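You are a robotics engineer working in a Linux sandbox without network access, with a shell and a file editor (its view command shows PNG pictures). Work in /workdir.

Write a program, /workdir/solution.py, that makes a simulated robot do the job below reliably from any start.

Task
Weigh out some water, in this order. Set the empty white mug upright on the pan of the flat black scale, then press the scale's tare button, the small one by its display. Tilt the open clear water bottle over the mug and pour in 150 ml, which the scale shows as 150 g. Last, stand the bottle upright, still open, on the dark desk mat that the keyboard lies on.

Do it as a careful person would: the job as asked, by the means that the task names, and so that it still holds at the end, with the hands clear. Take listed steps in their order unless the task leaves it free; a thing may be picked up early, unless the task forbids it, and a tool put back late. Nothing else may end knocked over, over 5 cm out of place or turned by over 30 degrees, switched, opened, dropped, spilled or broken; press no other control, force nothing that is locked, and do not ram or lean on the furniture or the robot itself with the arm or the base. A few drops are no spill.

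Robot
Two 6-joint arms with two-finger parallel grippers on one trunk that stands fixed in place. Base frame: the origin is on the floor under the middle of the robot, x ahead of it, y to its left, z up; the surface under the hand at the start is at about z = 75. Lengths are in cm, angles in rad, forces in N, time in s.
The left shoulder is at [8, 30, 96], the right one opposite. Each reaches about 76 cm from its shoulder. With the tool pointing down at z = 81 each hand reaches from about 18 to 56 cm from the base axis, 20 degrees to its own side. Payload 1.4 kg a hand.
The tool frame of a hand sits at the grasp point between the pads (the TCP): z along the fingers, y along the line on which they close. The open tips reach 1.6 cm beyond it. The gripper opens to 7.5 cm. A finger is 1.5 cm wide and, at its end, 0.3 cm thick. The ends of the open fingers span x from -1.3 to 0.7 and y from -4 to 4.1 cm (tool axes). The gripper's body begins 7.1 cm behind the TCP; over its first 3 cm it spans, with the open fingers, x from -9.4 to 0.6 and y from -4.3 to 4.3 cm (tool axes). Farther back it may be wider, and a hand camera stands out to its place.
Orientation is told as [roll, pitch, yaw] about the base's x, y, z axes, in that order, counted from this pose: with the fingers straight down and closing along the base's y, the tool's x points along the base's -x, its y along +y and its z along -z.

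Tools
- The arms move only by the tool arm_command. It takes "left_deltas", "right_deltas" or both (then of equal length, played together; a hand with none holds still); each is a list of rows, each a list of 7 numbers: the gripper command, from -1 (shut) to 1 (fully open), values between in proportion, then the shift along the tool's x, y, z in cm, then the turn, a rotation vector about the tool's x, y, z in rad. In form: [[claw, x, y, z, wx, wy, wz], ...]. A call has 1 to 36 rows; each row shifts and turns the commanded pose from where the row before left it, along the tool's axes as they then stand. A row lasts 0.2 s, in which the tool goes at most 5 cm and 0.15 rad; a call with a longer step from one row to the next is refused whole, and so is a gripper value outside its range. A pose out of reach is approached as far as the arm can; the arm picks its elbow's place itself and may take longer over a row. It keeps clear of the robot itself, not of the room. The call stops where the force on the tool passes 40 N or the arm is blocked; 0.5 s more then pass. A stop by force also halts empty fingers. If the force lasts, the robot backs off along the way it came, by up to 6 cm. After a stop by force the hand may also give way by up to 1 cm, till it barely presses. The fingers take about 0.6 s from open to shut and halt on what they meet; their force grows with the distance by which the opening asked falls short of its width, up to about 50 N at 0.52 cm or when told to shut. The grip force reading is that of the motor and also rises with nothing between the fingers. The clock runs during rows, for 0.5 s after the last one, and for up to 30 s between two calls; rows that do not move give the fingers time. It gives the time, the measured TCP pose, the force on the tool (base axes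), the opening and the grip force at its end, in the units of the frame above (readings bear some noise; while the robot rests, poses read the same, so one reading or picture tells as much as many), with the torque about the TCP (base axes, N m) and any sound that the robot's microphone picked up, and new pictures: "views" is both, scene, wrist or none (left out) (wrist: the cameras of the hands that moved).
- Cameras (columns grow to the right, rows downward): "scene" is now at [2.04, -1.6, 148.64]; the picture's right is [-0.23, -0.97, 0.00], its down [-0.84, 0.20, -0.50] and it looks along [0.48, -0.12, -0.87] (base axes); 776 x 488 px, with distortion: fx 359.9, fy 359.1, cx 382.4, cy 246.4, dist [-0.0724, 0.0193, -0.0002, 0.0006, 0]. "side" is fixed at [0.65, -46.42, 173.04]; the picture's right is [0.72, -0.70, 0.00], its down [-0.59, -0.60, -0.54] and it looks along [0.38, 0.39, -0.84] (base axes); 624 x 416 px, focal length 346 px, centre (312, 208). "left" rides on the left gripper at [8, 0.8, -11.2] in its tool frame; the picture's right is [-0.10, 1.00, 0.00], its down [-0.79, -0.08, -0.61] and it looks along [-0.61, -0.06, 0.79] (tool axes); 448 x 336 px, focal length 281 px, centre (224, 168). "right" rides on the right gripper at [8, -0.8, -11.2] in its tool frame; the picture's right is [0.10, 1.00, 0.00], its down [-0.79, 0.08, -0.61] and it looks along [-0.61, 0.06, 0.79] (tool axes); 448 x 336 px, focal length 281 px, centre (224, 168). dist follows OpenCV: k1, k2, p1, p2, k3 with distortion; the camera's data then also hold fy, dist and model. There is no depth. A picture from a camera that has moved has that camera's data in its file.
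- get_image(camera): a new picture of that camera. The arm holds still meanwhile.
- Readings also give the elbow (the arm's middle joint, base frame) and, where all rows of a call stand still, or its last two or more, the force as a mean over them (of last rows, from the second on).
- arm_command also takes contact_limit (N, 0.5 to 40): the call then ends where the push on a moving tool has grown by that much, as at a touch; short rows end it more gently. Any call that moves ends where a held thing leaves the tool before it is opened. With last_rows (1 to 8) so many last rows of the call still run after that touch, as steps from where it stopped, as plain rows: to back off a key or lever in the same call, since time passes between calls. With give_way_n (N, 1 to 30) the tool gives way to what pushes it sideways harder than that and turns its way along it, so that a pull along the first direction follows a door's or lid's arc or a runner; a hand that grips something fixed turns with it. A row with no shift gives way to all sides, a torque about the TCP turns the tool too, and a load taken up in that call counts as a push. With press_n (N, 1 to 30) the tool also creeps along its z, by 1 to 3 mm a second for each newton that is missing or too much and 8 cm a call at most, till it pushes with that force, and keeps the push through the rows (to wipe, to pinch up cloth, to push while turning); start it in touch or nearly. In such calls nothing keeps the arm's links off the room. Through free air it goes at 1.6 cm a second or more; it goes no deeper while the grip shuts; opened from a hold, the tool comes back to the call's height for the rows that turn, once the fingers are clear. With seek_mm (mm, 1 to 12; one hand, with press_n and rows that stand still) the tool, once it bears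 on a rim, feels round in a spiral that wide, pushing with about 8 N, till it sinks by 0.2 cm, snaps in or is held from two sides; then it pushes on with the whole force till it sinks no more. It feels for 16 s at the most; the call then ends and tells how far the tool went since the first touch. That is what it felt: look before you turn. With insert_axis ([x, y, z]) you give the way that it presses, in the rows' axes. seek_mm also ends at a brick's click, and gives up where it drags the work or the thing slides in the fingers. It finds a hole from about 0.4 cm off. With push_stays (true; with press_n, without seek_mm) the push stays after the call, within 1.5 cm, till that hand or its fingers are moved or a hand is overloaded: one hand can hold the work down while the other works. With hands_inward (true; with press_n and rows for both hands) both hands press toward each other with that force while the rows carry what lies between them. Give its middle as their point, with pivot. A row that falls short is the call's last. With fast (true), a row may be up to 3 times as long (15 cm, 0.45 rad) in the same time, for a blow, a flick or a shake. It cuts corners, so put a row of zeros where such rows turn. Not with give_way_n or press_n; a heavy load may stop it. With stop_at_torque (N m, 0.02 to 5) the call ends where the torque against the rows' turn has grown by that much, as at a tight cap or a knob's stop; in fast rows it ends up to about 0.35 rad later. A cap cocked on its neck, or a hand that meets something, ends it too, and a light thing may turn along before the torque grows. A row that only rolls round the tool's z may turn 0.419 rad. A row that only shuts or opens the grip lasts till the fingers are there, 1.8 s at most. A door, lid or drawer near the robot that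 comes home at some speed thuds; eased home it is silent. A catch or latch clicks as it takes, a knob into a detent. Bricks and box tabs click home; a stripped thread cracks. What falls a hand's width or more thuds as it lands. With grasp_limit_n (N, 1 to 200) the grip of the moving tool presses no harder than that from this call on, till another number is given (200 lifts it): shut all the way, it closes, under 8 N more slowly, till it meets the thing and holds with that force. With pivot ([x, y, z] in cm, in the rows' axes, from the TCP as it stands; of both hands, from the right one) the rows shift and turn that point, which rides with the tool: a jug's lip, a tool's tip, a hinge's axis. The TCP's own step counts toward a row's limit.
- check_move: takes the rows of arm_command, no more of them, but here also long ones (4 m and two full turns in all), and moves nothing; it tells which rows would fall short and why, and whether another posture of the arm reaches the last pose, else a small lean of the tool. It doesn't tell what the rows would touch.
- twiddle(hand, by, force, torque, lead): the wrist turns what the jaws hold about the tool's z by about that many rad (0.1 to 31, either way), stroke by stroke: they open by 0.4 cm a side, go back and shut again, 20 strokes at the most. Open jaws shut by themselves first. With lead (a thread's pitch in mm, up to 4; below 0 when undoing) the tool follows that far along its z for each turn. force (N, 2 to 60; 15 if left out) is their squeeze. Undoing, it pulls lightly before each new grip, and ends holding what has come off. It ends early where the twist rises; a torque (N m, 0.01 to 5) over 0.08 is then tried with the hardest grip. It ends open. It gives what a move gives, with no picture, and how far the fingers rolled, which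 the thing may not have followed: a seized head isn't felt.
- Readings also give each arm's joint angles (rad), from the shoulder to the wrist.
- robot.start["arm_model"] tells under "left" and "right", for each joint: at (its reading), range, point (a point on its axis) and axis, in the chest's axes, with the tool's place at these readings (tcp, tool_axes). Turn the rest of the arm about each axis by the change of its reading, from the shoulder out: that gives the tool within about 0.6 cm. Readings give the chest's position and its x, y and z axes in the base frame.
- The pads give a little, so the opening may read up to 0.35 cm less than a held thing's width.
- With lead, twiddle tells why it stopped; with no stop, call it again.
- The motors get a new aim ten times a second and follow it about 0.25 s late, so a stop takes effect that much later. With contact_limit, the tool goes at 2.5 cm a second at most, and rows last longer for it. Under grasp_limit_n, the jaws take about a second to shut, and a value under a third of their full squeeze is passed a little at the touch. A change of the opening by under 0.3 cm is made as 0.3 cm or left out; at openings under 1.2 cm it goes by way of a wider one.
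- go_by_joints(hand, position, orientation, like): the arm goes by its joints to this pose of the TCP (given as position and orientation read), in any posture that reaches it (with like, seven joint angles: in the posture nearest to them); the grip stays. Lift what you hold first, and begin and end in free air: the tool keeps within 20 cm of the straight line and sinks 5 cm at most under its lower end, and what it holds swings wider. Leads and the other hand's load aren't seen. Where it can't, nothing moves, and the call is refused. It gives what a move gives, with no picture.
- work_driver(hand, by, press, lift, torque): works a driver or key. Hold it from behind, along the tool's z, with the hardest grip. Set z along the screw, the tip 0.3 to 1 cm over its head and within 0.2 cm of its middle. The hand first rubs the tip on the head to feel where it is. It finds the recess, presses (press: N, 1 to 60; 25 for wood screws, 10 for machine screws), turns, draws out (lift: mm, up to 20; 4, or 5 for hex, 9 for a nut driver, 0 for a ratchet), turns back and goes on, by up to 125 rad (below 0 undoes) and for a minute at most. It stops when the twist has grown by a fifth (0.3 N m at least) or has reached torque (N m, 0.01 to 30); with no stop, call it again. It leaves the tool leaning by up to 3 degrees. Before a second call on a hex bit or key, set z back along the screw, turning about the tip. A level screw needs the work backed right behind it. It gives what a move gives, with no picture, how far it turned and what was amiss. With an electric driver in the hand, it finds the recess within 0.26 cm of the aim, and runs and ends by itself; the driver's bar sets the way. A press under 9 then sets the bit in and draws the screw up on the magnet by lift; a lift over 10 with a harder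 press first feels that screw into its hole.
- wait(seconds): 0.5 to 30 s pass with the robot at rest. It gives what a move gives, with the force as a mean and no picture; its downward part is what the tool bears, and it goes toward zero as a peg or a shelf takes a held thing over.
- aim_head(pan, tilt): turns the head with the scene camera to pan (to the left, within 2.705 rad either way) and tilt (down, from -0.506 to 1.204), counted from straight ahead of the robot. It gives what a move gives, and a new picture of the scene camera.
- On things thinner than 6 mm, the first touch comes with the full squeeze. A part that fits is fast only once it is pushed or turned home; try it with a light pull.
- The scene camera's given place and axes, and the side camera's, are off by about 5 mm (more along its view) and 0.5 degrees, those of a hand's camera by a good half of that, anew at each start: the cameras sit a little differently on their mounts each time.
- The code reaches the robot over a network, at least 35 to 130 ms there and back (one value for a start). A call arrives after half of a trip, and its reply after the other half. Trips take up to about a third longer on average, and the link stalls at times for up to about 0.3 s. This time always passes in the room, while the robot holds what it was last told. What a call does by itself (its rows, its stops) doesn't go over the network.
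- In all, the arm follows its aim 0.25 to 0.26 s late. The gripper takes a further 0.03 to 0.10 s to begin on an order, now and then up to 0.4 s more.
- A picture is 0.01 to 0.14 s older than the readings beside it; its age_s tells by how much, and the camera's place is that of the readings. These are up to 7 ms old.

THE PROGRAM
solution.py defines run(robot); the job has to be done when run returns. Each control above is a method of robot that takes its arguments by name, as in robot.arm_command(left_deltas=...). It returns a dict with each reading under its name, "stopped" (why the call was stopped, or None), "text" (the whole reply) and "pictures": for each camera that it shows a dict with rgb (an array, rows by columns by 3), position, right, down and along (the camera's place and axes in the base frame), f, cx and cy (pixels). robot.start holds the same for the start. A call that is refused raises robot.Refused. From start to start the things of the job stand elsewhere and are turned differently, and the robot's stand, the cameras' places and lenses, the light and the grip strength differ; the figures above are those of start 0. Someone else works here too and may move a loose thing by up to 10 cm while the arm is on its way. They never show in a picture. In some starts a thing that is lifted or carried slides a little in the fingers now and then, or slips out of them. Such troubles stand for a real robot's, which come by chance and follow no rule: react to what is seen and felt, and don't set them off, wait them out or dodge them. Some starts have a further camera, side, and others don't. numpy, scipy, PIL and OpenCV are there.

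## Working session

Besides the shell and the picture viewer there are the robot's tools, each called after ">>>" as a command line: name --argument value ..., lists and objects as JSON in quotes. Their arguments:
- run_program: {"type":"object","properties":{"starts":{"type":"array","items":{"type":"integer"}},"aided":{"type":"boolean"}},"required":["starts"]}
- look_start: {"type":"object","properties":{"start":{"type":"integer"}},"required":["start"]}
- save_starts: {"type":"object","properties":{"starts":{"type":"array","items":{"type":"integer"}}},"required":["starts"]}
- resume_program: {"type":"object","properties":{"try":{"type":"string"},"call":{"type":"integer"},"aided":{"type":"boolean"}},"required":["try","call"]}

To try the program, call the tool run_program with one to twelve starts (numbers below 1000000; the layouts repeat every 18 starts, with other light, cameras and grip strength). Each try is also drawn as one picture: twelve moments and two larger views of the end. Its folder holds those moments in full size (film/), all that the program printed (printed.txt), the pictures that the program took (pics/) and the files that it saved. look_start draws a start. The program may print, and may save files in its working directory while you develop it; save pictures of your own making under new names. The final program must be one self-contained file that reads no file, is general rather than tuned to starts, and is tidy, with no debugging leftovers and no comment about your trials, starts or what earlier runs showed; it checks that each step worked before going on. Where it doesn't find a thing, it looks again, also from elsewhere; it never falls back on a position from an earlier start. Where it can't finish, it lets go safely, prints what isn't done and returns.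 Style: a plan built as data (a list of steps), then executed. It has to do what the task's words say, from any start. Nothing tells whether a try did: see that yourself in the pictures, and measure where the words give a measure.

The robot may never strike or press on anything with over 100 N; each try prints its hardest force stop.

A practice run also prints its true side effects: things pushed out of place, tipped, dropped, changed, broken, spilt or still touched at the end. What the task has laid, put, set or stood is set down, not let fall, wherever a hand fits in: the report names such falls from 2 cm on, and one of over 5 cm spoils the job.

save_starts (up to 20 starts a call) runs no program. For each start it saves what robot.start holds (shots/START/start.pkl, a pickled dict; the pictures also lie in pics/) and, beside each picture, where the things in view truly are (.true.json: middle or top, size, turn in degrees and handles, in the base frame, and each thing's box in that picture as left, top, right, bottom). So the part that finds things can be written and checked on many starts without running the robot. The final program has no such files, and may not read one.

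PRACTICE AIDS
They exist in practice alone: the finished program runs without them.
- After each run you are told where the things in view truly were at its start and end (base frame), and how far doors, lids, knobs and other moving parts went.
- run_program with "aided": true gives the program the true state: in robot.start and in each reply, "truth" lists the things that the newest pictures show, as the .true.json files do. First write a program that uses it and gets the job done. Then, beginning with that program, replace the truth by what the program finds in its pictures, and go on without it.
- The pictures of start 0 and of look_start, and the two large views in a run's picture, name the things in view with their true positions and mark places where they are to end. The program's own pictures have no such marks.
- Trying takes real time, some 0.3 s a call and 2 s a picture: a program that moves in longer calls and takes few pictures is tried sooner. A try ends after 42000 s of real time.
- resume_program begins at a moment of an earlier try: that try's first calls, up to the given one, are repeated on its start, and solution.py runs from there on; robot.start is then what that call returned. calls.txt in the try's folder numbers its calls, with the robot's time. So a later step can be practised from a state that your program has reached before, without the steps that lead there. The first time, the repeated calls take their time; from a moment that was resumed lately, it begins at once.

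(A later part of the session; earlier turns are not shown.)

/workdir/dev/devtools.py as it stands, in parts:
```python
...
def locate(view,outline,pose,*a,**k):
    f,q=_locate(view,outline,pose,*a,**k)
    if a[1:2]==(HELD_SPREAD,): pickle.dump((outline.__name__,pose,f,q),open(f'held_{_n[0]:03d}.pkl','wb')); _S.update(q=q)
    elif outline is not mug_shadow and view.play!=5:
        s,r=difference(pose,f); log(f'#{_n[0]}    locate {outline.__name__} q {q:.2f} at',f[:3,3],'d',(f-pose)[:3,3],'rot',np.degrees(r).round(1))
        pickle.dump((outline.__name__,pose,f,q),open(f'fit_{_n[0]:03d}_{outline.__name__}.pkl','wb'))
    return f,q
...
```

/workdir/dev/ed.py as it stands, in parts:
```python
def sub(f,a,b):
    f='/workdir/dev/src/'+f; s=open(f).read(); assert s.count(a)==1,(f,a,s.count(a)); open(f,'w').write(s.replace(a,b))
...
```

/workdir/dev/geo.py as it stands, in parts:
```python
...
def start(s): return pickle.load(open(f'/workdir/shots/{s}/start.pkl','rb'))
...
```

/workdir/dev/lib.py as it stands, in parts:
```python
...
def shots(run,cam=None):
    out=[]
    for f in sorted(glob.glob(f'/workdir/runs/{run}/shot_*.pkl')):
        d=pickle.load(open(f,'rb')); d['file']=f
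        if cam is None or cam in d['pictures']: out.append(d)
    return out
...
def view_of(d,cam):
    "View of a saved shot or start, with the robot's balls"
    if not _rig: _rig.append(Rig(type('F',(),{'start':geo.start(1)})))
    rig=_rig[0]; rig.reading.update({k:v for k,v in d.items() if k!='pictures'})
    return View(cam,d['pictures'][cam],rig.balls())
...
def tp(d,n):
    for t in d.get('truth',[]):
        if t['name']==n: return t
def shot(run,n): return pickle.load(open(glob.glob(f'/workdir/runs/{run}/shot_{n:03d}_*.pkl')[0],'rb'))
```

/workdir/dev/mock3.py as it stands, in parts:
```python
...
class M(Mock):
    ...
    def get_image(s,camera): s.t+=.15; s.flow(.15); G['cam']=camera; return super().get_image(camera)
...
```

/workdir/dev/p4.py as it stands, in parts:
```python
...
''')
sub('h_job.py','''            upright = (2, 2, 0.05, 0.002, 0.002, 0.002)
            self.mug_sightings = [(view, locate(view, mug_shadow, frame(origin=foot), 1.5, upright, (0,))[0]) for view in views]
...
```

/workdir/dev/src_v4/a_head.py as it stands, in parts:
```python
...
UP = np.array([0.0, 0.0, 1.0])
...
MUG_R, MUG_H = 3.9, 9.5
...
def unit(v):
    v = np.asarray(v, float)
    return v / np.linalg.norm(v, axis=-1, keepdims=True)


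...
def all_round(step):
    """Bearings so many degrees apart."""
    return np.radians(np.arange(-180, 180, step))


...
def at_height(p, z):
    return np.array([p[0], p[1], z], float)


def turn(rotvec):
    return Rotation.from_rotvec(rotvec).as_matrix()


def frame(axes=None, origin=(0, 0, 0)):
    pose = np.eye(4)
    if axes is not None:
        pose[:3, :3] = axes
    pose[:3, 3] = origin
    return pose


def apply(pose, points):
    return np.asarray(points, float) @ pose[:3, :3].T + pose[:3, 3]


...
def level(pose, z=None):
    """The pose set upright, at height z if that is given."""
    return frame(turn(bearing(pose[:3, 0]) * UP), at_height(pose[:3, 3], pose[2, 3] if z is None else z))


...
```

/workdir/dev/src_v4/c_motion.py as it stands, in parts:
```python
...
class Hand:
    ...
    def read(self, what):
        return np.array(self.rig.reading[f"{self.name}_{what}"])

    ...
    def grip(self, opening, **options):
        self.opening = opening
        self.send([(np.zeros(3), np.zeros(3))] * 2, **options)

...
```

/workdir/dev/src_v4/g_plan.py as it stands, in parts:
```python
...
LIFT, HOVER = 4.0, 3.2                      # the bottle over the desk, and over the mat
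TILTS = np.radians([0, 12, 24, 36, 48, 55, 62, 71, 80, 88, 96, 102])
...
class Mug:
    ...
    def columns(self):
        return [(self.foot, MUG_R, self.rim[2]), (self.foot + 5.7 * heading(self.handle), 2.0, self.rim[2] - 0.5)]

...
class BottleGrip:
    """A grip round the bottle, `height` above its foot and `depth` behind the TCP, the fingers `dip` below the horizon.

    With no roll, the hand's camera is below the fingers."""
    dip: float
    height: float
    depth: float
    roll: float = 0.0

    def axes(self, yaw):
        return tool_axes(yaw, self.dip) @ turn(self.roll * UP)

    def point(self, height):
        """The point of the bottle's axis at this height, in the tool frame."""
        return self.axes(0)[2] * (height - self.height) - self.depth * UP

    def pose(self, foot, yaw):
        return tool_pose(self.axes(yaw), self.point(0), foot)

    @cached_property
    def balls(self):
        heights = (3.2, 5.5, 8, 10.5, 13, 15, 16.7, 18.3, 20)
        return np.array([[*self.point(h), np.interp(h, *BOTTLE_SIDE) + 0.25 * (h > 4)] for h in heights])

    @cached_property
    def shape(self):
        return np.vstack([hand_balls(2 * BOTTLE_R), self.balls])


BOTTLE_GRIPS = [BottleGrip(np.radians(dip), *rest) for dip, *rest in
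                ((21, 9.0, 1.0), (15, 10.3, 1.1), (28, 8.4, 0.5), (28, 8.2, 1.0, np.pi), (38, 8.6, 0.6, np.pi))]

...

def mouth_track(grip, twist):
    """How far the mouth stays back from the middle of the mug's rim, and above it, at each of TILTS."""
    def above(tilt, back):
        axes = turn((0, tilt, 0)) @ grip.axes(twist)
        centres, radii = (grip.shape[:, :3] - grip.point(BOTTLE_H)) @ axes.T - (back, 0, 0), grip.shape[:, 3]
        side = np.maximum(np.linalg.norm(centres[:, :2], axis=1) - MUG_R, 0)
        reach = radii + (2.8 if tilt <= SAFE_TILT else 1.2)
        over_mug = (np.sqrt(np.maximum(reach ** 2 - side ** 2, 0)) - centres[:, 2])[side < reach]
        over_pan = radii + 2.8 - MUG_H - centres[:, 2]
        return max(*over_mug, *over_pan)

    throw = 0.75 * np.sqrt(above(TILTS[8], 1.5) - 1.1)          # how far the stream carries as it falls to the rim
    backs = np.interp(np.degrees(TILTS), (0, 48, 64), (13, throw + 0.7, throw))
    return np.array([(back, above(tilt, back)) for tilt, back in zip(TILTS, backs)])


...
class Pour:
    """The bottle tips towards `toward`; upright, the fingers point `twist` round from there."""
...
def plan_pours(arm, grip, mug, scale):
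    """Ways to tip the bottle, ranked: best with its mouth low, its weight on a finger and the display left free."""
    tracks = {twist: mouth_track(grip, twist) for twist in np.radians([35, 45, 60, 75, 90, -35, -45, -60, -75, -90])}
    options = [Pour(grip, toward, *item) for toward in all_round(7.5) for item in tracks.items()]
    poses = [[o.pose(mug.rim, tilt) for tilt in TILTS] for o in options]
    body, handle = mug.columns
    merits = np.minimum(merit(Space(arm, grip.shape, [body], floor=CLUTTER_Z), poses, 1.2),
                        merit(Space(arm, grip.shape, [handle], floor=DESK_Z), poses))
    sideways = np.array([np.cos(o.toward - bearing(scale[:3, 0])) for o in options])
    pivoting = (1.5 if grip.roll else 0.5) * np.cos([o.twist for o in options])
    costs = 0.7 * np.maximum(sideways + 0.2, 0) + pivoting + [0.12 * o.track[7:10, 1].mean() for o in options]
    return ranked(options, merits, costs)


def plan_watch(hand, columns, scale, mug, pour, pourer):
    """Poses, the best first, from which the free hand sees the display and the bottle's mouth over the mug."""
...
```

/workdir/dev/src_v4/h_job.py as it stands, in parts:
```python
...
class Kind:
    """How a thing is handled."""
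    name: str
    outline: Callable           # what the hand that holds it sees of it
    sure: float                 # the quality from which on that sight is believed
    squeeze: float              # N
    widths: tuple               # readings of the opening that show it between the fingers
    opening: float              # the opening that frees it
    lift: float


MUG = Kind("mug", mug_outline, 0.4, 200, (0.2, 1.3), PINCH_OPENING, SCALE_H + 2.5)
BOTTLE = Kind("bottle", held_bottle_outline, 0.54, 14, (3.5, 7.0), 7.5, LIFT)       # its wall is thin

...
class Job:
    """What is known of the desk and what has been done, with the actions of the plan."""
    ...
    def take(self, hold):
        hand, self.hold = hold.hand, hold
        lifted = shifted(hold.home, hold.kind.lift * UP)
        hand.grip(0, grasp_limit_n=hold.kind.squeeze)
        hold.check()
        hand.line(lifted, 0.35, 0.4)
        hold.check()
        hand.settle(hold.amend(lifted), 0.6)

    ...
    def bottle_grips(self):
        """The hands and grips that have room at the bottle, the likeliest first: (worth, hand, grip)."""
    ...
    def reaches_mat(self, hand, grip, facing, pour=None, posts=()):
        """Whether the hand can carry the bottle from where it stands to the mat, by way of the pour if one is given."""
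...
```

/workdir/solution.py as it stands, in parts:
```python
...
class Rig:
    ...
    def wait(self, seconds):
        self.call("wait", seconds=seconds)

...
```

```bash
cd /workdir/dev; sed -n 1,135p src/g_plan.py; cat mock3.py
```

```text
# ---------------------------------------------------------------- choosing poses

CLUTTER_Z = DESK_Z + 1.8                    # top of the flat things that lie about
PINCH = np.array([-1.2, 0, -0.85])          # the point of the fingers that meets the mug's rim
TIP = np.array([-0.3, 0, 1.6])
PINCH_OPENING = 4.2
LIFT, HOVER = 4.0, 3.2                      # the bottle over the desk, and over the mat
TILTS = np.radians([0, 12, 24, 36, 48, 55, 62, 71, 80, 88, 96, 102])
SAFE_TILT = TILTS[6]                        # no water runs yet
FIELD_OF_VIEW = np.array([0.67, 0.53])      # half angles of a hand's camera


def merit(space, poses, roomy=3.0):
    """Ease of each row of poses: 1 or more if it is roomy, below 0 if it is not to be tried."""
    poses = np.asarray(poses)
    q = space.arm.joints(poses).reshape(len(poses), -1, 6)
    value = (space.arm.slack(q.reshape(-1, 6)).reshape(q.shape[:2]).min(1) - MIN_SLACK) / 0.2
    for k in np.array_split(np.flatnonzero(value > 0), 1 + (value > 0).sum() * q.shape[1] // 50):
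        if len(k):
            gap = space.clearance(q[k].reshape(-1, 6)).reshape(len(k), -1).min(1)
            value[k] = np.minimum(value[k], (gap - 0.15 * roomy) / (0.85 * roomy))
    return np.minimum(value, 1 + 0.1 * (value - 1))


def best_of(options, merits, costs=0.0):
    """The option that is easiest for its cost: (merit, option)."""
    k = int(np.argmax(np.where(merits > 0, merits - np.asarray(costs), -9)))
    return merits[k], options[k]


def ranked(options, merits, costs):
    """The options that may be tried, the easiest for its cost first: (its merit less its cost, option)."""
    worth = merits - np.asarray(costs)
    return [(worth[k], options[k]) for k in np.argsort(-worth, kind="stable") if merits[k] > 0]


def sight_gap(eye, points, balls):
    """By how much the lines of sight from `eye` to the points miss all of the balls."""
    lines, centres = np.asarray(points, float) - eye, balls[:, :3] - eye
    along = np.clip(lines @ centres.T / (lines * lines).sum(-1)[..., None], 0, 1)
    return (np.linalg.norm(along[..., None] * lines[..., None, :] - centres, axis=-1) - balls[:, 3]).min(-1)


def in_sight(hand, poses, targets, opening):
    """For each pose of the hand: 1 if its camera sees all targets well past the fingers, below 0 if not."""
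    cameras = np.asarray(poses) @ hand.camera
    seen = (targets - cameras[:, None, :3, 3]) @ cameras[:, :3, :3]
    border = (FIELD_OF_VIEW - abs(np.arctan2(seen[..., :2], seen[..., 2:]))).min((1, 2))
    past = sight_gap(hand.camera[:3, 3], apply(hand.camera, seen), hand_balls(opening)[:-4]).min(1) / 15
    return np.minimum(np.minimum(border, past) / 0.12, 1)


def circle(centre, radius, n=8):
    return centre + radius * Kinematics.ray(np.arange(n) * 2 * np.pi / n, np.full(n, np.pi / 2))


def display_corners(scale):
    return apply(scale, DISPLAY + np.array([(1, 1, 0), (1, -1, 0), (-1, -1, 0), (-1, 1, 0)]) * (*DISPLAY_SIZE, 0) / 2)


def bottle_columns(foot):
    return [(foot, BOTTLE_R, foot[2] + 15), (foot, 2.6, foot[2] + 17.5), (foot, 1.8, foot[2] + BOTTLE_H)]


def balls_in(pose, balls):
    """Balls of the base frame as the tool at `pose` sees them."""
    return np.column_stack([apply(np.linalg.inv(pose), balls[:, :3]), balls[:, 3]])


@dataclass
class Mug:
    foot: np.ndarray
    handle: float

    @property
    def rim(self):
        return self.foot + MUG_H * UP

    @property
    def columns(self):
        return [(self.foot, MUG_R, self.rim[2]), (self.foot + 5.7 * heading(self.handle), 2.0, self.rim[2] - 0.5)]

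    @property
    def balls(self):
        return np.array([[*(self.foot + h * UP), MUG_R] for h in (3.9, 7.0)]
                        + [[*(self.foot + 5.7 * heading(self.handle) + 5.5 * UP), 2.6]])


@dataclass
class MugGrip:
    """A pinch of the mug's wall from above, `side` round from its handle."""
    side: float
    facing: float
    dip: float

    def pose(self, mug, above=0.0):
        where = mug.handle + self.side
        rim = mug.rim + (MUG_R - 0.25) * heading(where)
        return tool_pose(tool_axes(where + self.facing, self.dip), PINCH, rim + above * UP)


def plan_mug_goal(space, grip, mug, scale):
    """How the mug is to stand on the pan, best with its handle away from the display: (merit, goal)."""
    spins = np.radians(np.arange(-120, 121, 15))
    goals = [Mug(scale[:3, 3], mug.handle + spin) for spin in spins]
    aside = bearing(scale[:3, 0]) - 0.7
    merits = merit(space, [[grip.pose(goal, h) for h in (0, 6)] for goal in goals])
    costs = 0.08 * abs(spins) + 0.3 * np.maximum(abs(wrap(mug.handle + spins - aside)) - 0.8, 0)
    return best_of(goals, np.where(merits > 0, np.maximum(merits - costs, 0.01), -1))


def plan_pinch(space, mug, scale):
    """The best pinch for this arm to take the mug to the pan with: (merit, grip)."""
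    grips = [MugGrip(*g) for g in itertools.product(np.radians(np.arange(60, 301, 15)), (-np.pi / 2, np.pi / 2),
                                                    np.radians([70, 82, 58, 48]))]
    picks = merit(space, [[g.pose(mug, h) for h in (0, 7)] for g in grips])
    puts = [plan_mug_goal(space, g, mug, scale)[0] if pick > 0 else -1 for g, pick in zip(grips, picks)]
    costs = [0.6 * abs(g.dip - 1.22) + 4 * max(0, 1 - g.dip) + 0.15 * max(0, 1.6 - abs(wrap(g.side))) for g in grips]
    return best_of(grips, np.minimum(picks, puts), costs)


def plan_press(hand, space, scale, tried):
    """The best axes, unlike those tried, for shut fingers on the button with the display in sight: (merit, axes)."""
    options = [tool_axes(yaw, dip) for yaw in all_round(10) for dip in np.radians([86, 78, 70, 60])]
    poses = np.array([[tool_pose(axes, TIP, apply(scale, BUTTON) + h * UP) for h in (0, 2, 5)] for axes in options])
    sight = np.minimum(*(in_sight(hand, poses[:, k], display_corners(scale), 0) for k in (1, 2)))
    steep = unit((poses[:, 2] @ hand.camera)[:, :3, 3] - apply(scale, DISPLAY))[:, 2]
    alike = [max([0] + [axes[:, 1] @ other[:, 1] - 0.6 for other in tried]) for axes in options]
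    costs = 0.5 * (1 - sight) + 2 * np.maximum(0.85 - steep, 0) + 3 * np.array(alike)
    return best_of(options, merit(space, poses, 2.5), costs)


@dataclass
# kinematic stand-in, random layouts, reading errors: mock3.py seed0 seed1 [wide]
import sys, os, importlib.util, numpy as np, geo, time, traceback, pickle, io, contextlib
from mock import Mock
os.makedirs('/tmp/mock',exist_ok=True); os.chdir('/tmp/mock')
spec=importlib.util.spec_from_file_location('solution','/workdir/solution.py'); m=importlib.util.module_from_spec(spec); sys.modules['solution']=m; spec.loader.exec_module(m)
SP,RO=pickle.load(open('/workdir/dev/spots.pkl','rb'))
G={}
def layout(seed,mode):
    r=np.random.default_rng(seed); s=10 if mode.startswith('t') or (mode[0] in 'nw' and r.random()<.15) else int(r.choice([0,1,2,3,4,5,6,7,8,9,11,12,13,14,15,16,17]))
    T=geo.truth(s); t=T['parts scale pan']; scale=m.frame(m.turn(m.UP*np.radians(t['yaw']+90)),t['top'])
    while True:
        if mode in('t','f','tw'): mug,bot=(m.apply(np.linalg.inv(scale),T[n]['centre'])[:2]+r.normal(0,.6,2) for n in('mug','water bottle'))
        else: mug,bot=r.uniform((-9,-33),(5,-18)),r.uniform((-16,13),(0,30))
        if 'w' in mode or mode=='f':
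            a=r.uniform(0,7); d=r.uniform(4,10)*np.array([np.cos(a),np.sin(a)])
            if r.random()<.5: mug=mug+d
            else: bot=bot+d
        if abs(mug[1])>14 and abs(bot[1])>12.5 and min(mug[0],bot[0])>-19: break
    f=lambda p:m.at_height(m.apply(scale,[*p,0]),75)
    return s,scale,m.Mug(f(mug),r.uniform(-3.14,3.14)),f(bot),r
class M(Mock):
    def arm_command(s,**k):
        t0=s.t; super().arm_command(**k); j=G.get('job')
        if j and j.hold: s.w[j.hold.hand.name]=.6 if j.hold.kind.name=='mug' else 5.5
        if j:
            for h in j.rig.hands.values():
                if h.name+'_deltas' in k and h.arm.slack(h.arm.joints(s.T[h.name]))[0]<-.03: G['notes'].add('limit:'+[f.name for f in traceback.extract_stack() if 'solution' in f.filename][1])
        s.flow(s.t-t0); return s.reply()
    def wait(s,seconds): s.flow(seconds); return super().wait(seconds)
    def flow(s,dt):
        j=G.get('job')
        if j and j.spout:
            t=np.degrees(np.arccos(np.clip(j.spout.bottle[2,2],-1,1)))
            for _ in range(20): G['m']+=1.8*max(t-76-G['m']/21,0)**2*dt/20
    def get_image(s,camera): s.t+=.15; s.flow(.15); G['cam']=camera; return super().get_image(camera)
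def recognise(self,views):
    if G['job'] is None: self.scale,self.mug,self.bottle=G['lay']
    G['job']=self; self.spots=m.apply(self.scale,SP),RO; return []
m.Job.recognise=recognise; m.Job.follow_bottle=lambda s:None; m.Job.follow_scale=lambda s:False
m.Rig.look_round=lambda s:[]
def locate(view,o,pose,*a,**k):
    if a[1:2]==(m.HELD_SPREAD,) or G['cam'] not in m.HANDS: return pose,.8
    key=(G['cam'],o.__name__)
    if key in G['seen'] and np.linalg.norm(G['seen'][key]-pose[:3,3])<2.5: return pose,.8
    r=G['r']; c=pose[:3,3]+9*m.UP; P=m.frame(origin=c+r.normal(0,.6,3))@m.frame(m.turn(r.normal(0,.035,3)))@m.frame(origin=-c)@pose
    if o is m.ring_outline or any(f.name=='__init__' for f in traceback.extract_stack()): return pose,.8
    G['seen'][key]=P[:3,3]; return P,.8
m.locate=locate; m.fit_quality=lambda *a:.8
m.find_handle=lambda s:G['job'].mug.handle
class R:
    def __init__(s,*a): pass
    def read(s,v,e): return int(round(G['m']))
m.Reader=R
mode=sys.argv[3] if len(sys.argv)>3 else 'n'
if 'slip' in sys.argv:
    _st=m.Job.stand_bottle
    def st(self):
        if not G.get('slipped'):
            G['slipped']=1; self.bottle=m.at_height(m.apply(self.hold.hand.pose,self.grip.point(0)),75); self.hold.kind=m.Kind('bottle',m.held_bottle_outline,.5,14,(9,10),7.5,3); raise m.Trouble('slip')
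        _st(self)
    m.PLAN[7].action=st
for n in range(int(sys.argv[1]),int(sys.argv[2])):
    s,*lay,r=layout(n,mode); G.update(lay=lay,r=r,m=0,job=None,notes=set(),seen={},slipped=0); rob=M(s); t=time.process_time(); out=io.StringIO()
    with contextlib.redirect_stdout(out):
        try: m.run(rob)
        except Exception: print('CRASH',traceback.format_exc()[-500:])
    L=out.getvalue().strip().split('\n'); j=G['job']; p=j.pours[-1] if j.pours else None
    print(n,'s',s,'mug',lay[1].foot[:2].round(),'bot',lay[2][:2].round(),p and f'{j.pourer.name[0]} g{m.BOTTLE_GRIPS.index(p.grip)} tow {np.degrees(m.wrap(p.toward-m.bearing(lay[0][:3,0]))):.0f} tw {np.degrees(p.twist):.0f} posts {len(j.posts)}','cpu',round(time.process_time()-t),*G['notes'],'OK' if L[-1].startswith('Done') else 'FAIL',*[l[9:110] for l in dict.fromkeys(L[:-1])],flush=True)
```

```bash
cd /workdir/runs; ls 010_start0 011*; cat 010_start0/printed.txt | head -5; grep -h "take/grip" 009*/log.txt 010*/log.txt 011*/log.txt | grep bottle | cut -c1-150; grep -o "Kind(\"bottle\".*\|grasp_limit_n=[0-9]*" 009_start1/solution.py 010_start0/solution.py 011*/solution.py 012_start0/solution.py; tail -25 011*/solution.py | cut -c1-200; cat 011*/printed.txt | head -30
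```

```text
010_start0:
calls.txt
film
film.png
fit_008_mug_outline.pkl
fit_016_mug_outline.pkl
fit_018_mug_outline.pkl
fit_021_mug_outline.pkl
fit_026_mug_outline.pkl
fit_040_mug_outline.pkl
fit_043_panel_outline.pkl
fit_045_panel_outline.pkl
fit_046_panel_outline.pkl
fit_049_panel_outline.pkl
fit_052_panel_outline.pkl
fit_058_panel_outline.pkl
fit_062_mug_outline.pkl
fit_062_panel_outline.pkl
fit_069_bottle_outline.pkl
fit_072_bottle_outline.pkl
fit_075_bottle_outline.pkl
fit_083_mug_outline.pkl
fit_083_panel_outline.pkl
fit_088_ring_outline.pkl
fit_090_mug_outline.pkl
fit_090_panel_outline.pkl
fit_091_ring_outline.pkl
fit_111_mug_outline.pkl
fit_111_panel_outline.pkl
fit_117_bottle_outline.pkl
fit_122_bottle_outline.pkl
fit_125_bottle_outline.pkl
fit_135_mug_outline.pkl
fit_135_panel_outline.pkl
fit_140_ring_outline.pkl
fit_142_mug_outline.pkl
fit_142_panel_outline.pkl
fit_143_ring_outline.pkl
fit_150_ring_outline.pkl
fit_152_ring_outline.pkl
fit_154_ring_outline.pkl
fit_156_ring_outline.pkl
fit_158_ring_outline.pkl
fit_160_ring_outline.pkl
fit_162_ring_outline.pkl
fit_164_ring_outline.pkl
fit_166_ring_outline.pkl
fit_168_ring_outline.pkl
fit_170_ring_outline.pkl
fit_172_ring_outline.pkl
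fit_174_ring_outline.pkl
fit_176_ring_outline.pkl
fit_178_ring_outline.pkl
fit_180_ring_outline.pkl
fit_182_ring_outline.pkl
fit_184_ring_outline.pkl
fit_186_ring_outline.pkl
fit_188_ring_outline.pkl
fit_190_ring_outline.pkl
fit_192_ring_outline.pkl
fit_194_ring_outline.pkl
fit_196_ring_outline.pkl
fit_198_ring_outline.pkl
fit_200_ring_outline.pkl
fit_202_ring_outline.pkl
fit_204_ring_outline.pkl
fit_206_ring_outline.pkl
fit_208_ring_outline.pkl
fit_210_ring_outline.pkl
fit_212_ring_outline.pkl
fit_214_ring_outline.pkl
fit_216_ring_outline.pkl
fit_224_ring_outline.pkl
fit_226_ring_outline.pkl
fit_228_ring_outline.pkl
fit_230_ring_outline.pkl
fit_232_ring_outline.pkl
fit_234_ring_outline.pkl
fit_253_bottle_outline.pkl
log.txt
pics
printed.txt
shot_005_scene.pkl
shot_006_side.pkl
shot_008_right.pkl
shot_012_scene.pkl
shot_013_side.pkl
shot_016_right.pkl
shot_018_right.pkl
shot_021_right.pkl
shot_026_right.pkl
shot_033_scene.pkl
shot_034_side.pkl
shot_040_right.pkl
shot_043_right.pkl
shot_045_right.pkl
shot_046_right.pkl
shot_049_right.pkl
shot_052_right.pkl
shot_058_right.pkl
shot_059_scene.pkl
shot_060_side.pkl
shot_062_right.pkl
shot_064_right.pkl
shot_066_right.pkl
shot_069_left.pkl
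shot_072_left.pkl
shot_075_left.pkl
shot_083_right.pkl
shot_088_right.pkl
shot_090_right.pkl
shot_091_right.pkl
shot_106_scene.pkl
shot_107_side.pkl
shot_108_scene.pkl
shot_109_side.pkl
shot_111_right.pkl
shot_113_right.pkl
shot_115_right.pkl
shot_117_left.pkl
shot_122_left.pkl
shot_125_left.pkl
shot_135_right.pkl
shot_140_right.pkl
shot_142_right.pkl
shot_143_right.pkl
shot_147_right.pkl
shot_149_right.pkl
shot_150_right.pkl
shot_152_right.pkl
shot_154_right.pkl
shot_156_right.pkl
shot_158_right.pkl
shot_160_right.pkl
shot_162_right.pkl
shot_164_right.pkl
shot_166_right.pkl
shot_168_right.pkl
shot_170_right.pkl
shot_172_right.pkl
shot_174_right.pkl
shot_176_right.pkl
shot_178_right.pkl
shot_180_right.pkl
shot_182_right.pkl
shot_184_right.pkl
shot_186_right.pkl
shot_188_right.pkl
shot_190_right.pkl
shot_192_right.pkl
shot_194_right.pkl
shot_196_right.pkl
shot_198_right.pkl
shot_200_right.pkl
shot_202_right.pkl
shot_204_right.pkl
shot_206_right.pkl
shot_208_right.pkl
shot_210_right.pkl
shot_212_right.pkl
shot_214_right.pkl
shot_216_right.pkl
shot_218_right.pkl
shot_221_right.pkl
shot_223_right.pkl
shot_224_right.pkl
shot_226_right.pkl
shot_228_right.pkl
shot_230_right.pkl
shot_232_right.pkl
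shot_234_right.pkl
shot_236_right.pkl
shot_239_right.pkl
shot_241_right.pkl
shot_253_left.pkl
solution.py

011_start0:
calls.txt
film
film.png
printed.txt
solution.py
Could not pick up the mug: the hand's camera does not see the mug where it should be.
Could not pour in 150 g: the bottle's mouth does not show over the mug.
Done; the scale shows 152 g.
#64 t85.4 pick_bottle/take/grip l n2 [43.38 15.99 83.91] F [0.8 0.8 0.9] w 5.66 20.1 
#352 t515.9 pick_bottle/take/grip l n2 [49.97 14.24 83.82] F [-6.4  0.   1.1] w 5.68 21.6 
#545 t708.1 pick_bottle/take/grip l n2 [64.12 24.81 84.36] F [ 3.6  2.3 -0.8] w 5.71 20.6 
#78 t114.2 pick_bottle/take/grip l n2 [34.62 11.9  85.07] F [-2.6  2.9  3.5] w 5.47 20.2 
#128 t205.0 pick_bottle/take/grip l n2 [34.9 11.4 85. ] F [-0.1  0.6  1.2] w 5.15 23.9 
#70 t115.3 pick_bottle/take/grip l n2 [18.   52.19 85.51] F [ 0.2 -2.6  0.2] w 5.8 18.2 
#70 t95.3 pick_bottle/take/grip l n2 [34.61 13.52 84.46] F [2.  2.7 0.3] w 5.43 20.5 
#62 t96.1 pick_bottle/take/grip l n2 [38.63 27.41 83.92] F [-2.5 -1.   0.4] w 5.59 20.7 
#66 t95.7 pick_bottle/take/grip l n2 [45.05 21.1  84.59] F [-2.2  0.3  1.9] w 5.81 21.4 
#70 t101.6 pick_bottle/take/grip l n2 [40.44 11.38 83.36] F [-1.9 -0.7  0.7] w 5.62 21.4 
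009_start1/solution.py:grasp_limit_n=
010_start0/solution.py:grasp_limit_n=
011_start0/solution.py:grasp_limit_n=
012_start0/solution.py:grasp_limit_n=
def run(robot):
    for f in (6,8,10,12,14,16,18,20,22,25):
        r=robot.arm_command(left_deltas=[[-1,0,0,0,0,0,0]]*2,grasp_limit_n=f)
        a=(r['time_s'],r['left_gripper_width'],r['left_grasp_force'],'crack' in r['text'])
        r=robot.wait(seconds=2.5)
        print(f,a,r['left_gripper_width'],r['left_grasp_force'],'crack' in r['text'])
6 (114.8, 5.86, 5.1, False) 5.86 5.0 False
8 (118.8, 5.86, 5.6, False) 5.86 4.9 False
10 (123.3, 5.7, 9.3, False) 5.71 9.7 False
12 (127.3, 5.71, 9.5, False) 5.71 9.6 False
14 (131.4, 5.64, 11.5, False) 5.64 11.9 False
16 (135.4, 5.62, 13.6, False) 5.62 13.2 False
18 (139.4, 5.54, 16.5, False) 5.54 16.7 False
20 (143.4, 5.54, 16.3, False) 5.54 16.5 False
22 (147.4, 5.46, 17.6, False) 5.42 18.2 False
25 (151.4, 5.24, 20.4, False) 5.09 22.3 Truegrep: 011*/log.txt: No such file or directory
```

```bash
cd /workdir/dev; cat > t55.py <<'E'
from lib import *
run='026_start244'; d=shot(run,int(sys.argv[1]) if len(sys.argv)>1 else 80) if 0 else pickle.load(open(sorted(glob.glob(f'/workdir/runs/{run}/shot_0[6-7]*'))[-1],'rb'))
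job=Job(type('F',(),{'start':geo.start(10)})); job.rig.reading.update({k:v for k,v in d.items() if k not in('pictures','truth')})
job.scale=frame(turn(np.radians(44)*UP),(39.16,30.44,76.8)); job.bottle=np.array([16.4,50.95,75.]); SP,RO=pickle.load(open('spots.pkl','rb')); job.spots=apply(job.scale,SP),RO
for handle in (48,78):
    job.mug=Mug(job.scale[:3,3],np.radians(handle))
    ways=sorted([(worth+more,worth,hand,pour) for worth,hand,grip in job.bottle_grips() for more,pour in plan_pours(hand.arm,grip,job.mug,job.scale)],key=lambda w:-w[0])
    print('handle',handle,len(ways))
    for w,g,hand,pour in ways[:14]:
        posts=plan_watch(hand.other,job.columns(),job.scale,job.mug,pour,hand)
        print('%.2f %.2f'%(w,g),hand.name,BOTTLE_GRIPS.index(pour.grip),'tow %.0f tw %.0f'%(np.degrees(pour.toward),np.degrees(pour.twist)),len(posts),bool(posts and job.reaches_mat(hand,pour.grip,pour.toward+pour.twist,pour,posts[:1])),flush=True)
E
python3 t55.py
```

```text
handle 48 72
-0.39 -0.49 left 3 tow 142 tw -75 1 False
-0.39 -0.53 left 4 tow 150 tw -75 0 False
-0.48 -0.49 left 3 tow 135 tw -75 0 False
-0.55 -0.49 left 3 tow 150 tw -75 3 False
-0.57 -0.49 left 3 tow 128 tw -75 0 False
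-0.72 -0.53 left 4 tow 142 tw -75 0 False
-0.90 -0.49 left 3 tow 120 tw -75 0 False
-0.93 -0.49 left 3 tow 128 tw -60 0 False
-0.97 -0.53 left 4 tow 128 tw -60 0 False
-1.02 -0.49 left 3 tow 120 tw -60 0 False
-1.06 -0.53 left 4 tow 120 tw -60 0 False
-1.08 -0.53 left 4 tow 135 tw -60 0 False
-1.11 -0.49 left 3 tow 112 tw -60 0 False
-1.14 -0.53 left 4 tow 135 tw -75 0 False
handle 78 60
-0.39 -0.49 left 3 tow 142 tw -75 1 False
-0.39 -0.53 left 4 tow 150 tw -75 0 False
-0.48 -0.49 left 3 tow 135 tw -75 0 False
-0.55 -0.49 left 3 tow 150 tw -75 3 False
-0.57 -0.49 left 3 tow 128 tw -75 0 False
-0.72 -0.53 left 4 tow 142 tw -75 0 False
-0.87 -0.49 left 3 tow -150 tw 75 923 True
-0.90 -0.49 left 3 tow 120 tw -75 0 False
-0.93 -0.49 left 3 tow 128 tw -60 0 False
-0.97 -0.53 left 4 tow 128 tw -60 0 False
-1.02 -0.49 left 3 tow 120 tw -60 0 False
-1.06 -0.53 left 4 tow 120 tw -60 0 False
-1.07 -0.53 left 4 tow -150 tw 75 910 True
-1.08 -0.49 left 3 tow -142 tw 75 931 True
```

```bash
cd /workdir/runs; for r in 010_start10 016_start46 017_start1000 019_start100 020_start208 024_start226; do echo $r $(grep -A1 "^BOTTLE_GRIPS" $r/solution.py | grep -o "([^()]*np.pi)" | tr '\n' ' '); done; for r in 010_start10 016_start46 016_start64 016_start82 017_start1000 017_start64 019_start100 019_start1000 019_start64 024_start226 026_start244; do echo $r $(grep -B3 -m1 "pick_bottle/take/grip" $r/log.txt | grep "bottle_outline\|take/grip" | sed 's/.*q \(0\.[0-9]*\) at \(\[[^]]*\]\).*rot/\1 \2/; s/.*grip l n2//; s/F \[.*\]//'); done
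```

```text
010_start10 (28, 9.0, np.pi) (38, 9.0, np.pi)
016_start46 (28, 9.2, 1.0, np.pi) (38, 9.2, 0.6, np.pi)
017_start1000 (28, 9.2, 1.0, np.pi) (38, 9.2, 0.6, np.pi)
019_start100 (28, 8.2, 1.0, np.pi) (38, 8.6, 0.6, np.pi)
020_start208 (28, 8.2, 1.0, np.pi) (38, 8.6, 0.6, np.pi)
024_start226 (28, 8.2, 1.0, np.pi) (38, 8.6, 0.6, np.pi)
010_start10 0.56 [17.58 51.65 76.58] [-3.6 1.1 0.2] [18. 52.19 85.51] w 5.8 18.2
016_start46 0.71 [17.92 51.81 76.96] [-6.4 -2.2 -0.3] [18.35 52.33 85.69] w 6.02 9.7
016_start64 0.69 [17.5 51.86 77.37] [-6.4 -2.3 -0.2] [17.93 52.49 86.05] w 6.04 8.2
016_start82 0.68 [17.33 51.75 77.56] [-5.6 0.9 -0. ] [17.97 52.2 86.44] w 5.91 11.3
017_start1000 0.79 [17.7 51.25 77.17] [-6.8 -2.6 -0.3] [18.11 51.99 85.89] w 5.91 10.0
017_start64 0.71 [17.49 51.87 77.32] [-6.4 -1.9 -0.2] [18.03 52.53 85.98] w 6.04 8.4
019_start100 0.80 [17.9 51.85 77.07] [-6.7 -2.6 -0.3] [18.39 52.33 84.86] w 5.91 9.9
019_start1000 0.80 [17.75 51.29 77.18] [-7. -2.3 -0.3] [18.28 51.82 84.83] w 5.87 9.2
019_start64 0.65 [17.54 52.17 77.39] [-5.5 -1.8 -0.2] [18.23 52.31 84.98] w 6.0 8.7
024_start226 0.65 [17.31 51.56 77.24] [-5.6 0.8 -0.1] [17.94 52.01 85.49] w 5.89 11.0
026_start244 0.80 [17.76 51.65 75.34] [-5.1 0.5 -0.1] [18.64 51.91 82.9 ] w 5.9 10.8
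```

```bash
cd /workdir/dev; cat > t56.py <<'E'
from lib import *
old={}
for f in sorted(glob.glob('/workdir/dev/src_v3/*.py')): exec(compile(open(f).read(),f,'exec'),old)
R=[]
for run in sorted(os.path.basename(r) for p in ('014','015','016','017','019','021','024','026') for r in glob.glob(f'/workdir/runs/{p}*')):
    F=[]
    for f in sorted(glob.glob(f'/workdir/runs/{run}/fit_*_bottle_outline.pkl')):
        n=int(os.path.basename(f)[4:7]); d=shot(run,n)
        if 'pick_bottle' in d['tag']: F.append((f,d))
    if not F: continue
    f,d=F[-1]; _,exp,found,q=pickle.load(open(f,'rb')); v=view_of(d,'left')
    T=Rotation.from_euler('xyz',d['left_orientation']).as_matrix()@np.diag([-1.,1,-1]); flip=T[2,0]>0
    a,qa=old['locate'](v,old['bottle_outline'],level(found)); b,qb=locate(v,bottle_outline,level(found))
    s=apply(b,9*UP)-apply(a,9*UP); h=unit(at_height(T[:,2],0)); up=a[:3,2]
    R.append((flip,s@up,s@np.cross(np.cross(up,h),up),qa,qb))
    if flip: print(run.ljust(14),'flip dip %.0f'%np.degrees(np.arcsin(-T[2,2])),np.round(R[-1][1:],2),'tilt old/new',np.degrees(np.arccos([a[2,2],b[2,2]])).round(1))
R=np.array(R,float)
for k in (0,1): X=R[R[:,0]==k,1:]; print(k,len(X),'up,forward,q old,q new',X.mean(0),X.std(0),X.min(0),X.max(0))
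E
python3 t56.py
```

```text
015_start46    flip dip 33 [-1.08  0.4   0.61  0.62] tilt old/new [5.7 4.8]
016_start46    flip dip 21 [-1.09  0.46  0.72  0.74] tilt old/new [6.9 5.7]
016_start64    flip dip 22 [-0.88  0.34  0.52  0.73] tilt old/new [3.8 5.6]
016_start82    flip dip 32 [-1.28  0.37  0.55  0.68] tilt old/new [3.6 5.1]
017_start1000  flip dip 21 [-1.05  0.43  0.6   0.81] tilt old/new [5.7 6. ]
017_start64    flip dip 21 [-1.    0.44  0.75  0.78] tilt old/new [6.7 5.9]
019_start100   flip dip 22 [-1.09  0.46  0.61  0.83] tilt old/new [5.5 5.9]
019_start1000  flip dip 21 [-1.04  0.45  0.77  0.82] tilt old/new [7.  6.1]
019_start64    flip dip 22 [-1.03  0.45  0.72  0.78] tilt old/new [6.8 5.7]
024_start226   flip dip 33 [-1.03  0.38  0.6   0.6 ] tilt old/new [5.9 5.1]
026_start244   flip dip 26 [-1.01  0.35  0.55  0.82] tilt old/new [2.3 5.3]
0 27 up,forward,q old,q new [-0.56  0.12  0.67  0.8 ] [0.07 0.82 0.06 0.08] [-0.72 -0.88  0.53  0.62] [-0.3   1.11  0.77  0.94]
1 11 up,forward,q old,q new [-1.05  0.41  0.64  0.75] [0.09 0.04 0.08 0.08] [-1.28  0.34  0.52  0.6 ] [-0.88  0.46  0.77  0.83]
```

```bash
cd /workdir/dev; sed -n 196,201p src/g_plan.py; cat > /tmp/e3.py <<'E'
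import sys; sys.path.insert(0,'/workdir/dev')
from ed import *
sub('g_plan.py','((21, 9.0, 1.0), (15, 10.3, 1.1), (28, 8.4, 0.5), (28, 8.2, 1.0, np.pi), (38, 8.6, 0.6, np.pi))]','((21, 9.3, 1.0), (15, 10.6, 1.1), (28, 8.8, 0.5), (28, 9.3, 1.0, np.pi), (38, 9.7, 0.6, np.pi))]')
sub('g_plan.py','''    roll: float = 0.0

    def axes''','''    roll: float = 0.0

    @property
    def squeeze(self):
        """In N, for a thin wall; more with the hand rolled over, when its body does not keep the bottle from pivoting."""
        return 17 if self.roll else 14

    def axes''')
sub('g_plan.py','''    facing: float
    dip: float

''','''    facing: float
    dip: float
    squeeze = 200               # N

''')
sub('h_job.py','''    squeeze: float              # N
''','')
sub('h_job.py','mug_outline, 0.4, 200, (','mug_outline, 0.4, (')
sub('h_job.py','0.54, 14, (3.5, 7.0), 7.5, LIFT)       # its wall is thin','0.54, (3.5, 7.0), 7.5, LIFT)')
sub('h_job.py','grasp_limit_n=hold.kind.squeeze','grasp_limit_n=self.grip.squeeze')
sub('g_plan.py','def mouth_track(grip, twist):','def mouth_track(grip, twist, handle):')
sub('g_plan.py','''    """How far the mouth stays back from the middle of the mug's rim, and above it, at each of TILTS."""
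''','''    """How far the mouth stays back from the middle of the mug's rim, and above it, at each of TILTS.

    `handle` is the bearing of the mug's handle, counted from the way in which the bottle tips."""
    middles, widths, tops = map(np.array, zip(*Mug(-MUG_H * UP, handle).columns))

''')
sub('g_plan.py','''        side = np.maximum(np.linalg.norm(centres[:, :2], axis=1) - MUG_R, 0)
''','''        side = np.maximum(np.linalg.norm((centres - middles[:, None])[..., :2], axis=-1) - widths[:, None], 0)
''')
sub('g_plan.py','''        over_mug = (np.sqrt(np.maximum(reach ** 2 - side ** 2, 0)) - centres[:, 2])[side < reach]
        over_pan = radii + 2.8 - MUG_H - centres[:, 2]
        return max(*over_mug, *over_pan)
''','''        over_mug = (tops[:, None] + np.sqrt(np.maximum(reach ** 2 - side ** 2, 0)) - centres[:, 2])[side < reach]
        over_pan = radii + 2.8 - MUG_H - centres[:, 2]
        return np.concatenate([over_mug, over_pan]).max()
''')
sub('g_plan.py','''    tracks = {twist: mouth_track(grip, twist) for twist in np.radians([35, 45, 60, 75, 90, -35, -45, -60, -75, -90])}
    options = [Pour(grip, toward, *item) for toward in all_round(7.5) for item in tracks.items()]
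''','''    options = [Pour(grip, toward, twist, mouth_track(grip, twist, mug.handle - toward))
               for toward in all_round(7.5) for twist in np.radians([35, 45, 60, 75, 90, -35, -45, -60, -75, -90])]
''')
sub('g_plan.py','(1.5 if grip.roll else 0.5)','(2.5 if grip.roll else 0.5)')
E
python3 /tmp/e3.py; sed -i "s/,.5,14,(9,10)/,.5,(9,10)/" mock3.py; sed -i "s/'tow %.0f tw %.0f'%(np.degrees(pour.toward),np.degrees(pour.twist)),/'tow %.0f tw %.0f'%(np.degrees(pour.toward),np.degrees(pour.twist)),pour.track[6:10,1],/; s/for w,g,hand,pour in ways\[:14\]/for w,g,hand,pour in [w for w in ways if w[3].twist>0][:6]/" t55.py; time python3 t55.py; nproc
```

```text
    return None


def mouth_track(grip, twist):
    """How far the mouth stays back from the middle of the mug's rim, and above it, at each of TILTS."""
    def above(tilt, back):
handle 48 92
-1.34 -0.38 left 3 tow -120 tw 75 [9.64 6.43 5.01 3.87] 739 True
-1.35 -0.38 left 3 tow -142 tw 75 [10.36  6.46  5.04  3.88] 654 True
-1.35 -0.38 left 3 tow -128 tw 75 [9.96 6.53 5.13 3.92] 698 True
-1.36 -0.38 left 3 tow -135 tw 75 [10.27  6.54  5.14  3.93] 657 True
-1.50 -0.53 left 4 tow -142 tw 75 [10.56  6.46  5.04  3.88] 616 True
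-1.51 -0.53 left 4 tow -135 tw 75 [10.46  6.54  5.14  3.93] 615 True
handle 78 90
-1.09 -0.38 left 3 tow -150 tw 75 [9.   4.71 3.91 3.23] 797 True
-1.17 -0.53 left 4 tow -150 tw 75 [9.69 4.71 3.91 3.23] 713 True
-1.21 -0.38 left 3 tow -142 tw 75 [9.66 4.78 3.91 3.23] 731 True
-1.25 -0.38 left 3 tow -135 tw 75 [9.93 5.42 4.19 3.28] 700 True
-1.29 -0.38 left 3 tow -128 tw 75 [10.21  5.94  4.51  3.62] 671 True
-1.33 -0.38 left 3 tow -120 tw 75 [10.32  6.27  4.83  3.8 ] 664 True
2
real	0m40.826s
user	0m40.181s
sys	0m0.801s
```

```bash
cd /workdir/dev; sed -n 78,97p ../runs/026_start244/log.txt | cut -c1-190; echo; for r in ../runs/024_start2{26,27,28,29} ../runs/019* ../runs/026_start243; do grep -A0 "press_tare l n\|press_tare r n" $r/log.txt | cut -c1-200; done; python3 - <<'E'
from lib import *
d=shot('026_start244',60) if glob.glob('/workdir/runs/026_start244/shot_060*') else pickle.load(open(sorted(glob.glob('/workdir/runs/026_start244/shot_05*'))[-1],'rb'))
print(tp(d,'parts scale tare button'))
E
```

```text
#64 t96.9 tare/press_tare/travel/settle l n2 [34.85 18.59 83.26] F [-2.3  1.3  0.7] w 0.0 41.8 
#65    locate panel_outline q 0.53 at [39.04 31.74 76.  ] d [-0.13  1.3  -0.8 ] rot [-1.3  2.7  5.2]
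#65    READ None exp 0 true tilt 0
#66 t103.9 tare/press_tare/travel l n28 [35.54 19.88 83.58] F [ 0.1 -1.   0. ] w 0.0 40.9 
#67    locate panel_outline q 0.93 at [36.96 31.56 76.21] d [-2.21  1.12 -0.59] rot [ 0.7 -0.9  7.3]
#67    READ 300 exp 0 true tilt 0
#68    locate panel_outline q 0.93 at [36.93 31.54 76.17] d [-2.23  1.1  -0.63] rot [ 0.7 -0.7  7.3]
#69 t106.1 tare/press_tare/close_in/line l n5 [35.25 20.07 80.13] F [-0.6  0.7  2.3] w 0.0 41.2 
#70 t106.8 tare/press_tare/close_in/line/settle l n1 [34.85 20.23 79.77] F [0.3 0.3 1.6] w 0.0 41.4 
#71    locate panel_outline q 0.78 at [37.16 31.57 76.28] d [0.23 0.03 0.11] rot [ 0.5 -1.   0.2]
#72 t107.9 tare/press_tare/line l n2 [35.09 20.23 79.31] F [ 0.4 -0.4  2.5] w 0.0 41.1 
#73 t110.4 tare/press_tare l n7 [35.23 20.25 78.39] F [ 0.1 -0.4  2.5] w 0.0 41.4 stopped in row 7 (left hand): the force on the tool changed by as much as was asked; the commanded pose now 
   TEXT ['heard: click', "stopped in row 7 (left hand): the force on the tool changed by as much as was asked; the commanded pose now lies on the row's line, as far along as the tool got"]
      STOP q [ 0.44  0.42  0.    2.16  0.57  1.52 -1.52] rows 7 [[0.023, 0.002, 0.203, 0.0, 0.0, 0.0], [0.046, 0.005, 0.407, 0.0, 0.001, 0.0]] truth [('parts scale tare button', None, [36.0,
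#74 t112.1 tare/press_tare/line l n6 [34.87 20.46 82.16] F [-1.7  0.  -3.5] w 0.0 41.6 
#76    locate panel_outline q 0.78 at [37.07 31.57 76.28] d [-0.09 -0.   -0.52] rot [-0.2 -0.8  0.1]
#76    READ 0 exp 0 true tilt 0
    find_standing bottle_score 2 [16.75 50.95 75.  ] 1.81
#79 t123.7 watch/rise l n11 [ 34.81  20.47 100.2 ] F [-4.2  1.3 -3.4] w 0.0 41.0 
#80 t129.6 watch/raise_to/travel l n27 [ 20.1   47.81 116.77] F [ 1.5 -0.5 -2.6] w 0.0 41.3 

#52 t79.7 tare/press_tare l n7 [35.77 20.62 78.12] F [-2.2 -1.1 15. ] w 0.0 42.0 
#40 t57.5 tare/press_tare r n6 [ 39.22 -15.49  78.78] F [-1.3 -0.2 12.8] w 0.0 46.2 
#47 t67.1 tare/press_tare r n6 [ 43.69 -10.32  78.68] F [-0.3  0.3  4.7] w 0.0 40.9 
#53 t87.0 tare/press_tare r n7 [ 34.63 -10.77  78.33] F [-3.  -1.6 12.3] w 0.0 41.3 
#47 t70.8 tare/press_tare l n6 [35.84 20.9  78.11] F [-6.3  1.3 13.5] w 0.0 38.5 
#46 t78.2 tare/press_tare l n6 [36.25 20.64 78.1 ] F [-4.9 -0.4 13.1] w 0.0 42.6 
#49 t77.3 tare/press_tare l n6 [35.96 20.88 78.16] F [-4.   0.6 11.2] w 0.0 41.6 
#55 t109.0 tare/press_tare l n7 [35.45 20.78 78.13] F [-2.5  0.1 13.3] w 0.0 40.6 
#42 t62.6 tare/press_tare r n6 [33.97 -6.4  78.43] F [-2.3 -2.6 11.1] w 0.0 40.9 
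{'name': 'parts scale tare button', 'centre': [36.0, 19.7, 76.9], 'handles': [[36.0, 19.7, 77.1]], 'moves': 'slides', 'axis': [0.0, 0.0, -1.0], 'now': -0.0, 'shut_open': [0.0, 0.2]}
```

```bash
cd /workdir/dev; cat > /tmp/diag.py <<'E'

def run(robot):
    np.set_printoptions(precision=2,suppress=True,linewidth=200)
    import pickle
    r=robot.start; print([l for l in r['text'].split('\n') if 'left_' in l or 'stop' in l or 'joints' in l])
    S=dict(r)
    for c in ('scene','side','left','right'): S['pic_'+c]=robot.get_image(camera=c)['pictures'][c]
    S['wait']=robot.wait(seconds=1)
    pickle.dump(S,open('state.pkl','wb'))
E
cat src/a_head.py /tmp/diag.py > ../solution.py
```

```text
(no output)
```

>>> resume_program --try "025_start243" --call 97 --aided true

```text
start 243: the program ran to its end; ended at 138 s after 5 calls; force stops 0; side effects: water tipped; water is still touched; picture: runs/027_start243/film.png
truly, at the start (base frame, cm): mug middle [45.2, -19.9, 79.7], turned -142.0 degrees; parts scale pan top [44.8, -1.0, 76.8], turned -90.0 degrees; parts scale tare button middle [34.4, -6.5, 76.9], slid to -0.0 (shut 0.0, open 0.2); water bottle middle [39.3, 27.1, 85.6], turned -41.0 degrees; desk mat middle [65.9, 36.5, 75.1], turned -93.0 degrees; lid middle [35.0, 35.0, 75.6], turned -90.0 degrees; Alt Gr key middle [65.5, 40.8, 76.2], slid to -0.0 (shut 0.0, open 0.2); right Ctrl key middle [66.7, 39.0, 76.2], slid to -0.0 (shut 0.0, open 0.2); down arrow key middle [68.2, 35.6, 76.2], slid to -0.0 (shut 0.0, open 0.2); right arrow key middle [69.3, 34.0, 76.2], slid to -0.0 (shut 0.0, open 0.2); up arrow key middle [69.1, 36.1, 76.3], slid to -0.0 (shut 0.0, open 0.2); space bar middle [62.4, 45.8, 76.2], slid to -0.0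 (shut 0.0, open 0.2); full stop key middle [67.9, 40.4, 76.4], slid to -0.0 (shut 0.0, open 0.2); Comma key middle [66.9, 42.0, 76.4], slid to -0.0 (shut 0.0, open 0.2); Slash key middle [68.9, 38.8, 76.4], slid to -0.0 (shut 0.0, open 0.2); M key middle [65.9, 43.6, 76.4], slid to -0.0 (shut 0.0, open 0.2)
truly, at the end (base frame, cm): mug middle [44.2, -2.7, 81.5], turned -90.0 degrees; parts scale tare button middle [34.4, -6.5, 76.9], slid to -0.0 (shut 0.0, open 0.2); water bottle middle [54.9, -0.3, 88.3], turned -82.0 degrees; desk mat middle [65.9, 36.5, 75.1], turned -93.0 degrees; parts scale middle [43.0, -1.0, 75.9], turned -90.0 degrees; memory card middle [62.8, 9.8, 75.1], turned -50.0 degrees; memory card middle [67.8, 10.4, 75.1], turned -108.0 degrees; blue backup stick middle [72.5, 3.7, 75.4], turned 20.0 degrees; spare drive middle [73.8, 10.0, 75.1], turned -66.0 degrees; orange rescue stick middle [77.2, 2.7, 75.4], turned -15.0 degrees; white data plug at the switch middle [87.6, -3.5, 76.5], turned -90.0 degrees; pen middle [89.5, -15.7, 75.5], turned 5.0 degrees; spare video plug middle [90.8, 9.4, 75.5], turned 108.0 degrees; network switch middle [92.3, -5.0, 76.5], turned -90.0 degrees; lid middle [35.0, 35.0, 75.6], turned -90.0 degrees; cross screwdriver middle [88.5, -21.2, 76.5], turned -4.0 degrees
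truly, parts that move: parts scale tare button slides from 0 (shut) to 2 (open) mm: -0 at the start, -0 to 2 on the way, -0 at the end; Alt Gr key slides from 0 (shut) to 2 (open) mm: -0 at the start, -0 to -0 on the way, -0 at the end; right Ctrl key slides from 0 (shut) to 2 (open) mm: -0 at the start, -0 to -0 on the way, -0 at the end; down arrow key slides from 0 (shut) to 2 (open) mm: -0 at the start, -0 to -0 on the way, -0 at the end; right arrow key slides from 0 (shut) to 2 (open) mm: -0 at the start, -0 to -0 on the way, -0 at the end; up arrow key slides from 0 (shut) to 2 (open) mm: -0 at the start, -0 to -0 on the way, -0 at the end; space bar slides from 0 (shut) to 2 (open) mm: -0 at the start, -0 to -0 on the way, -0 at the end; full stop key slides from 0 (shut) to 2 (open) mm: -0 at the start, -0 to -0 on the way, -0 at the end
['left_position: [54.39, -0.83, 90.07]', 'left_orientation: [1.293, -0.529, -2.676]', 'left_wrist_force: [0.9, -0.4, -1.3]', 'left_wrist_torque: [-0.01, 0.03, 0.04]', 'left_gripper_width: 5.76', 'left_grasp_force: 11.6', 'left_joint angles: [0.408, 0.679, 0.0, 1.915, -0.672, 0.761, -1.285]', 'left_elbow: [23.1, 22.6, 116.51]', "left joints allow a turn about the tool's z of: [0.698, -3.316]", 'stops so far: 1', 'stopped in row 1 (left hand): the arm was blocked; the commanded pose is now the measured one']
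```

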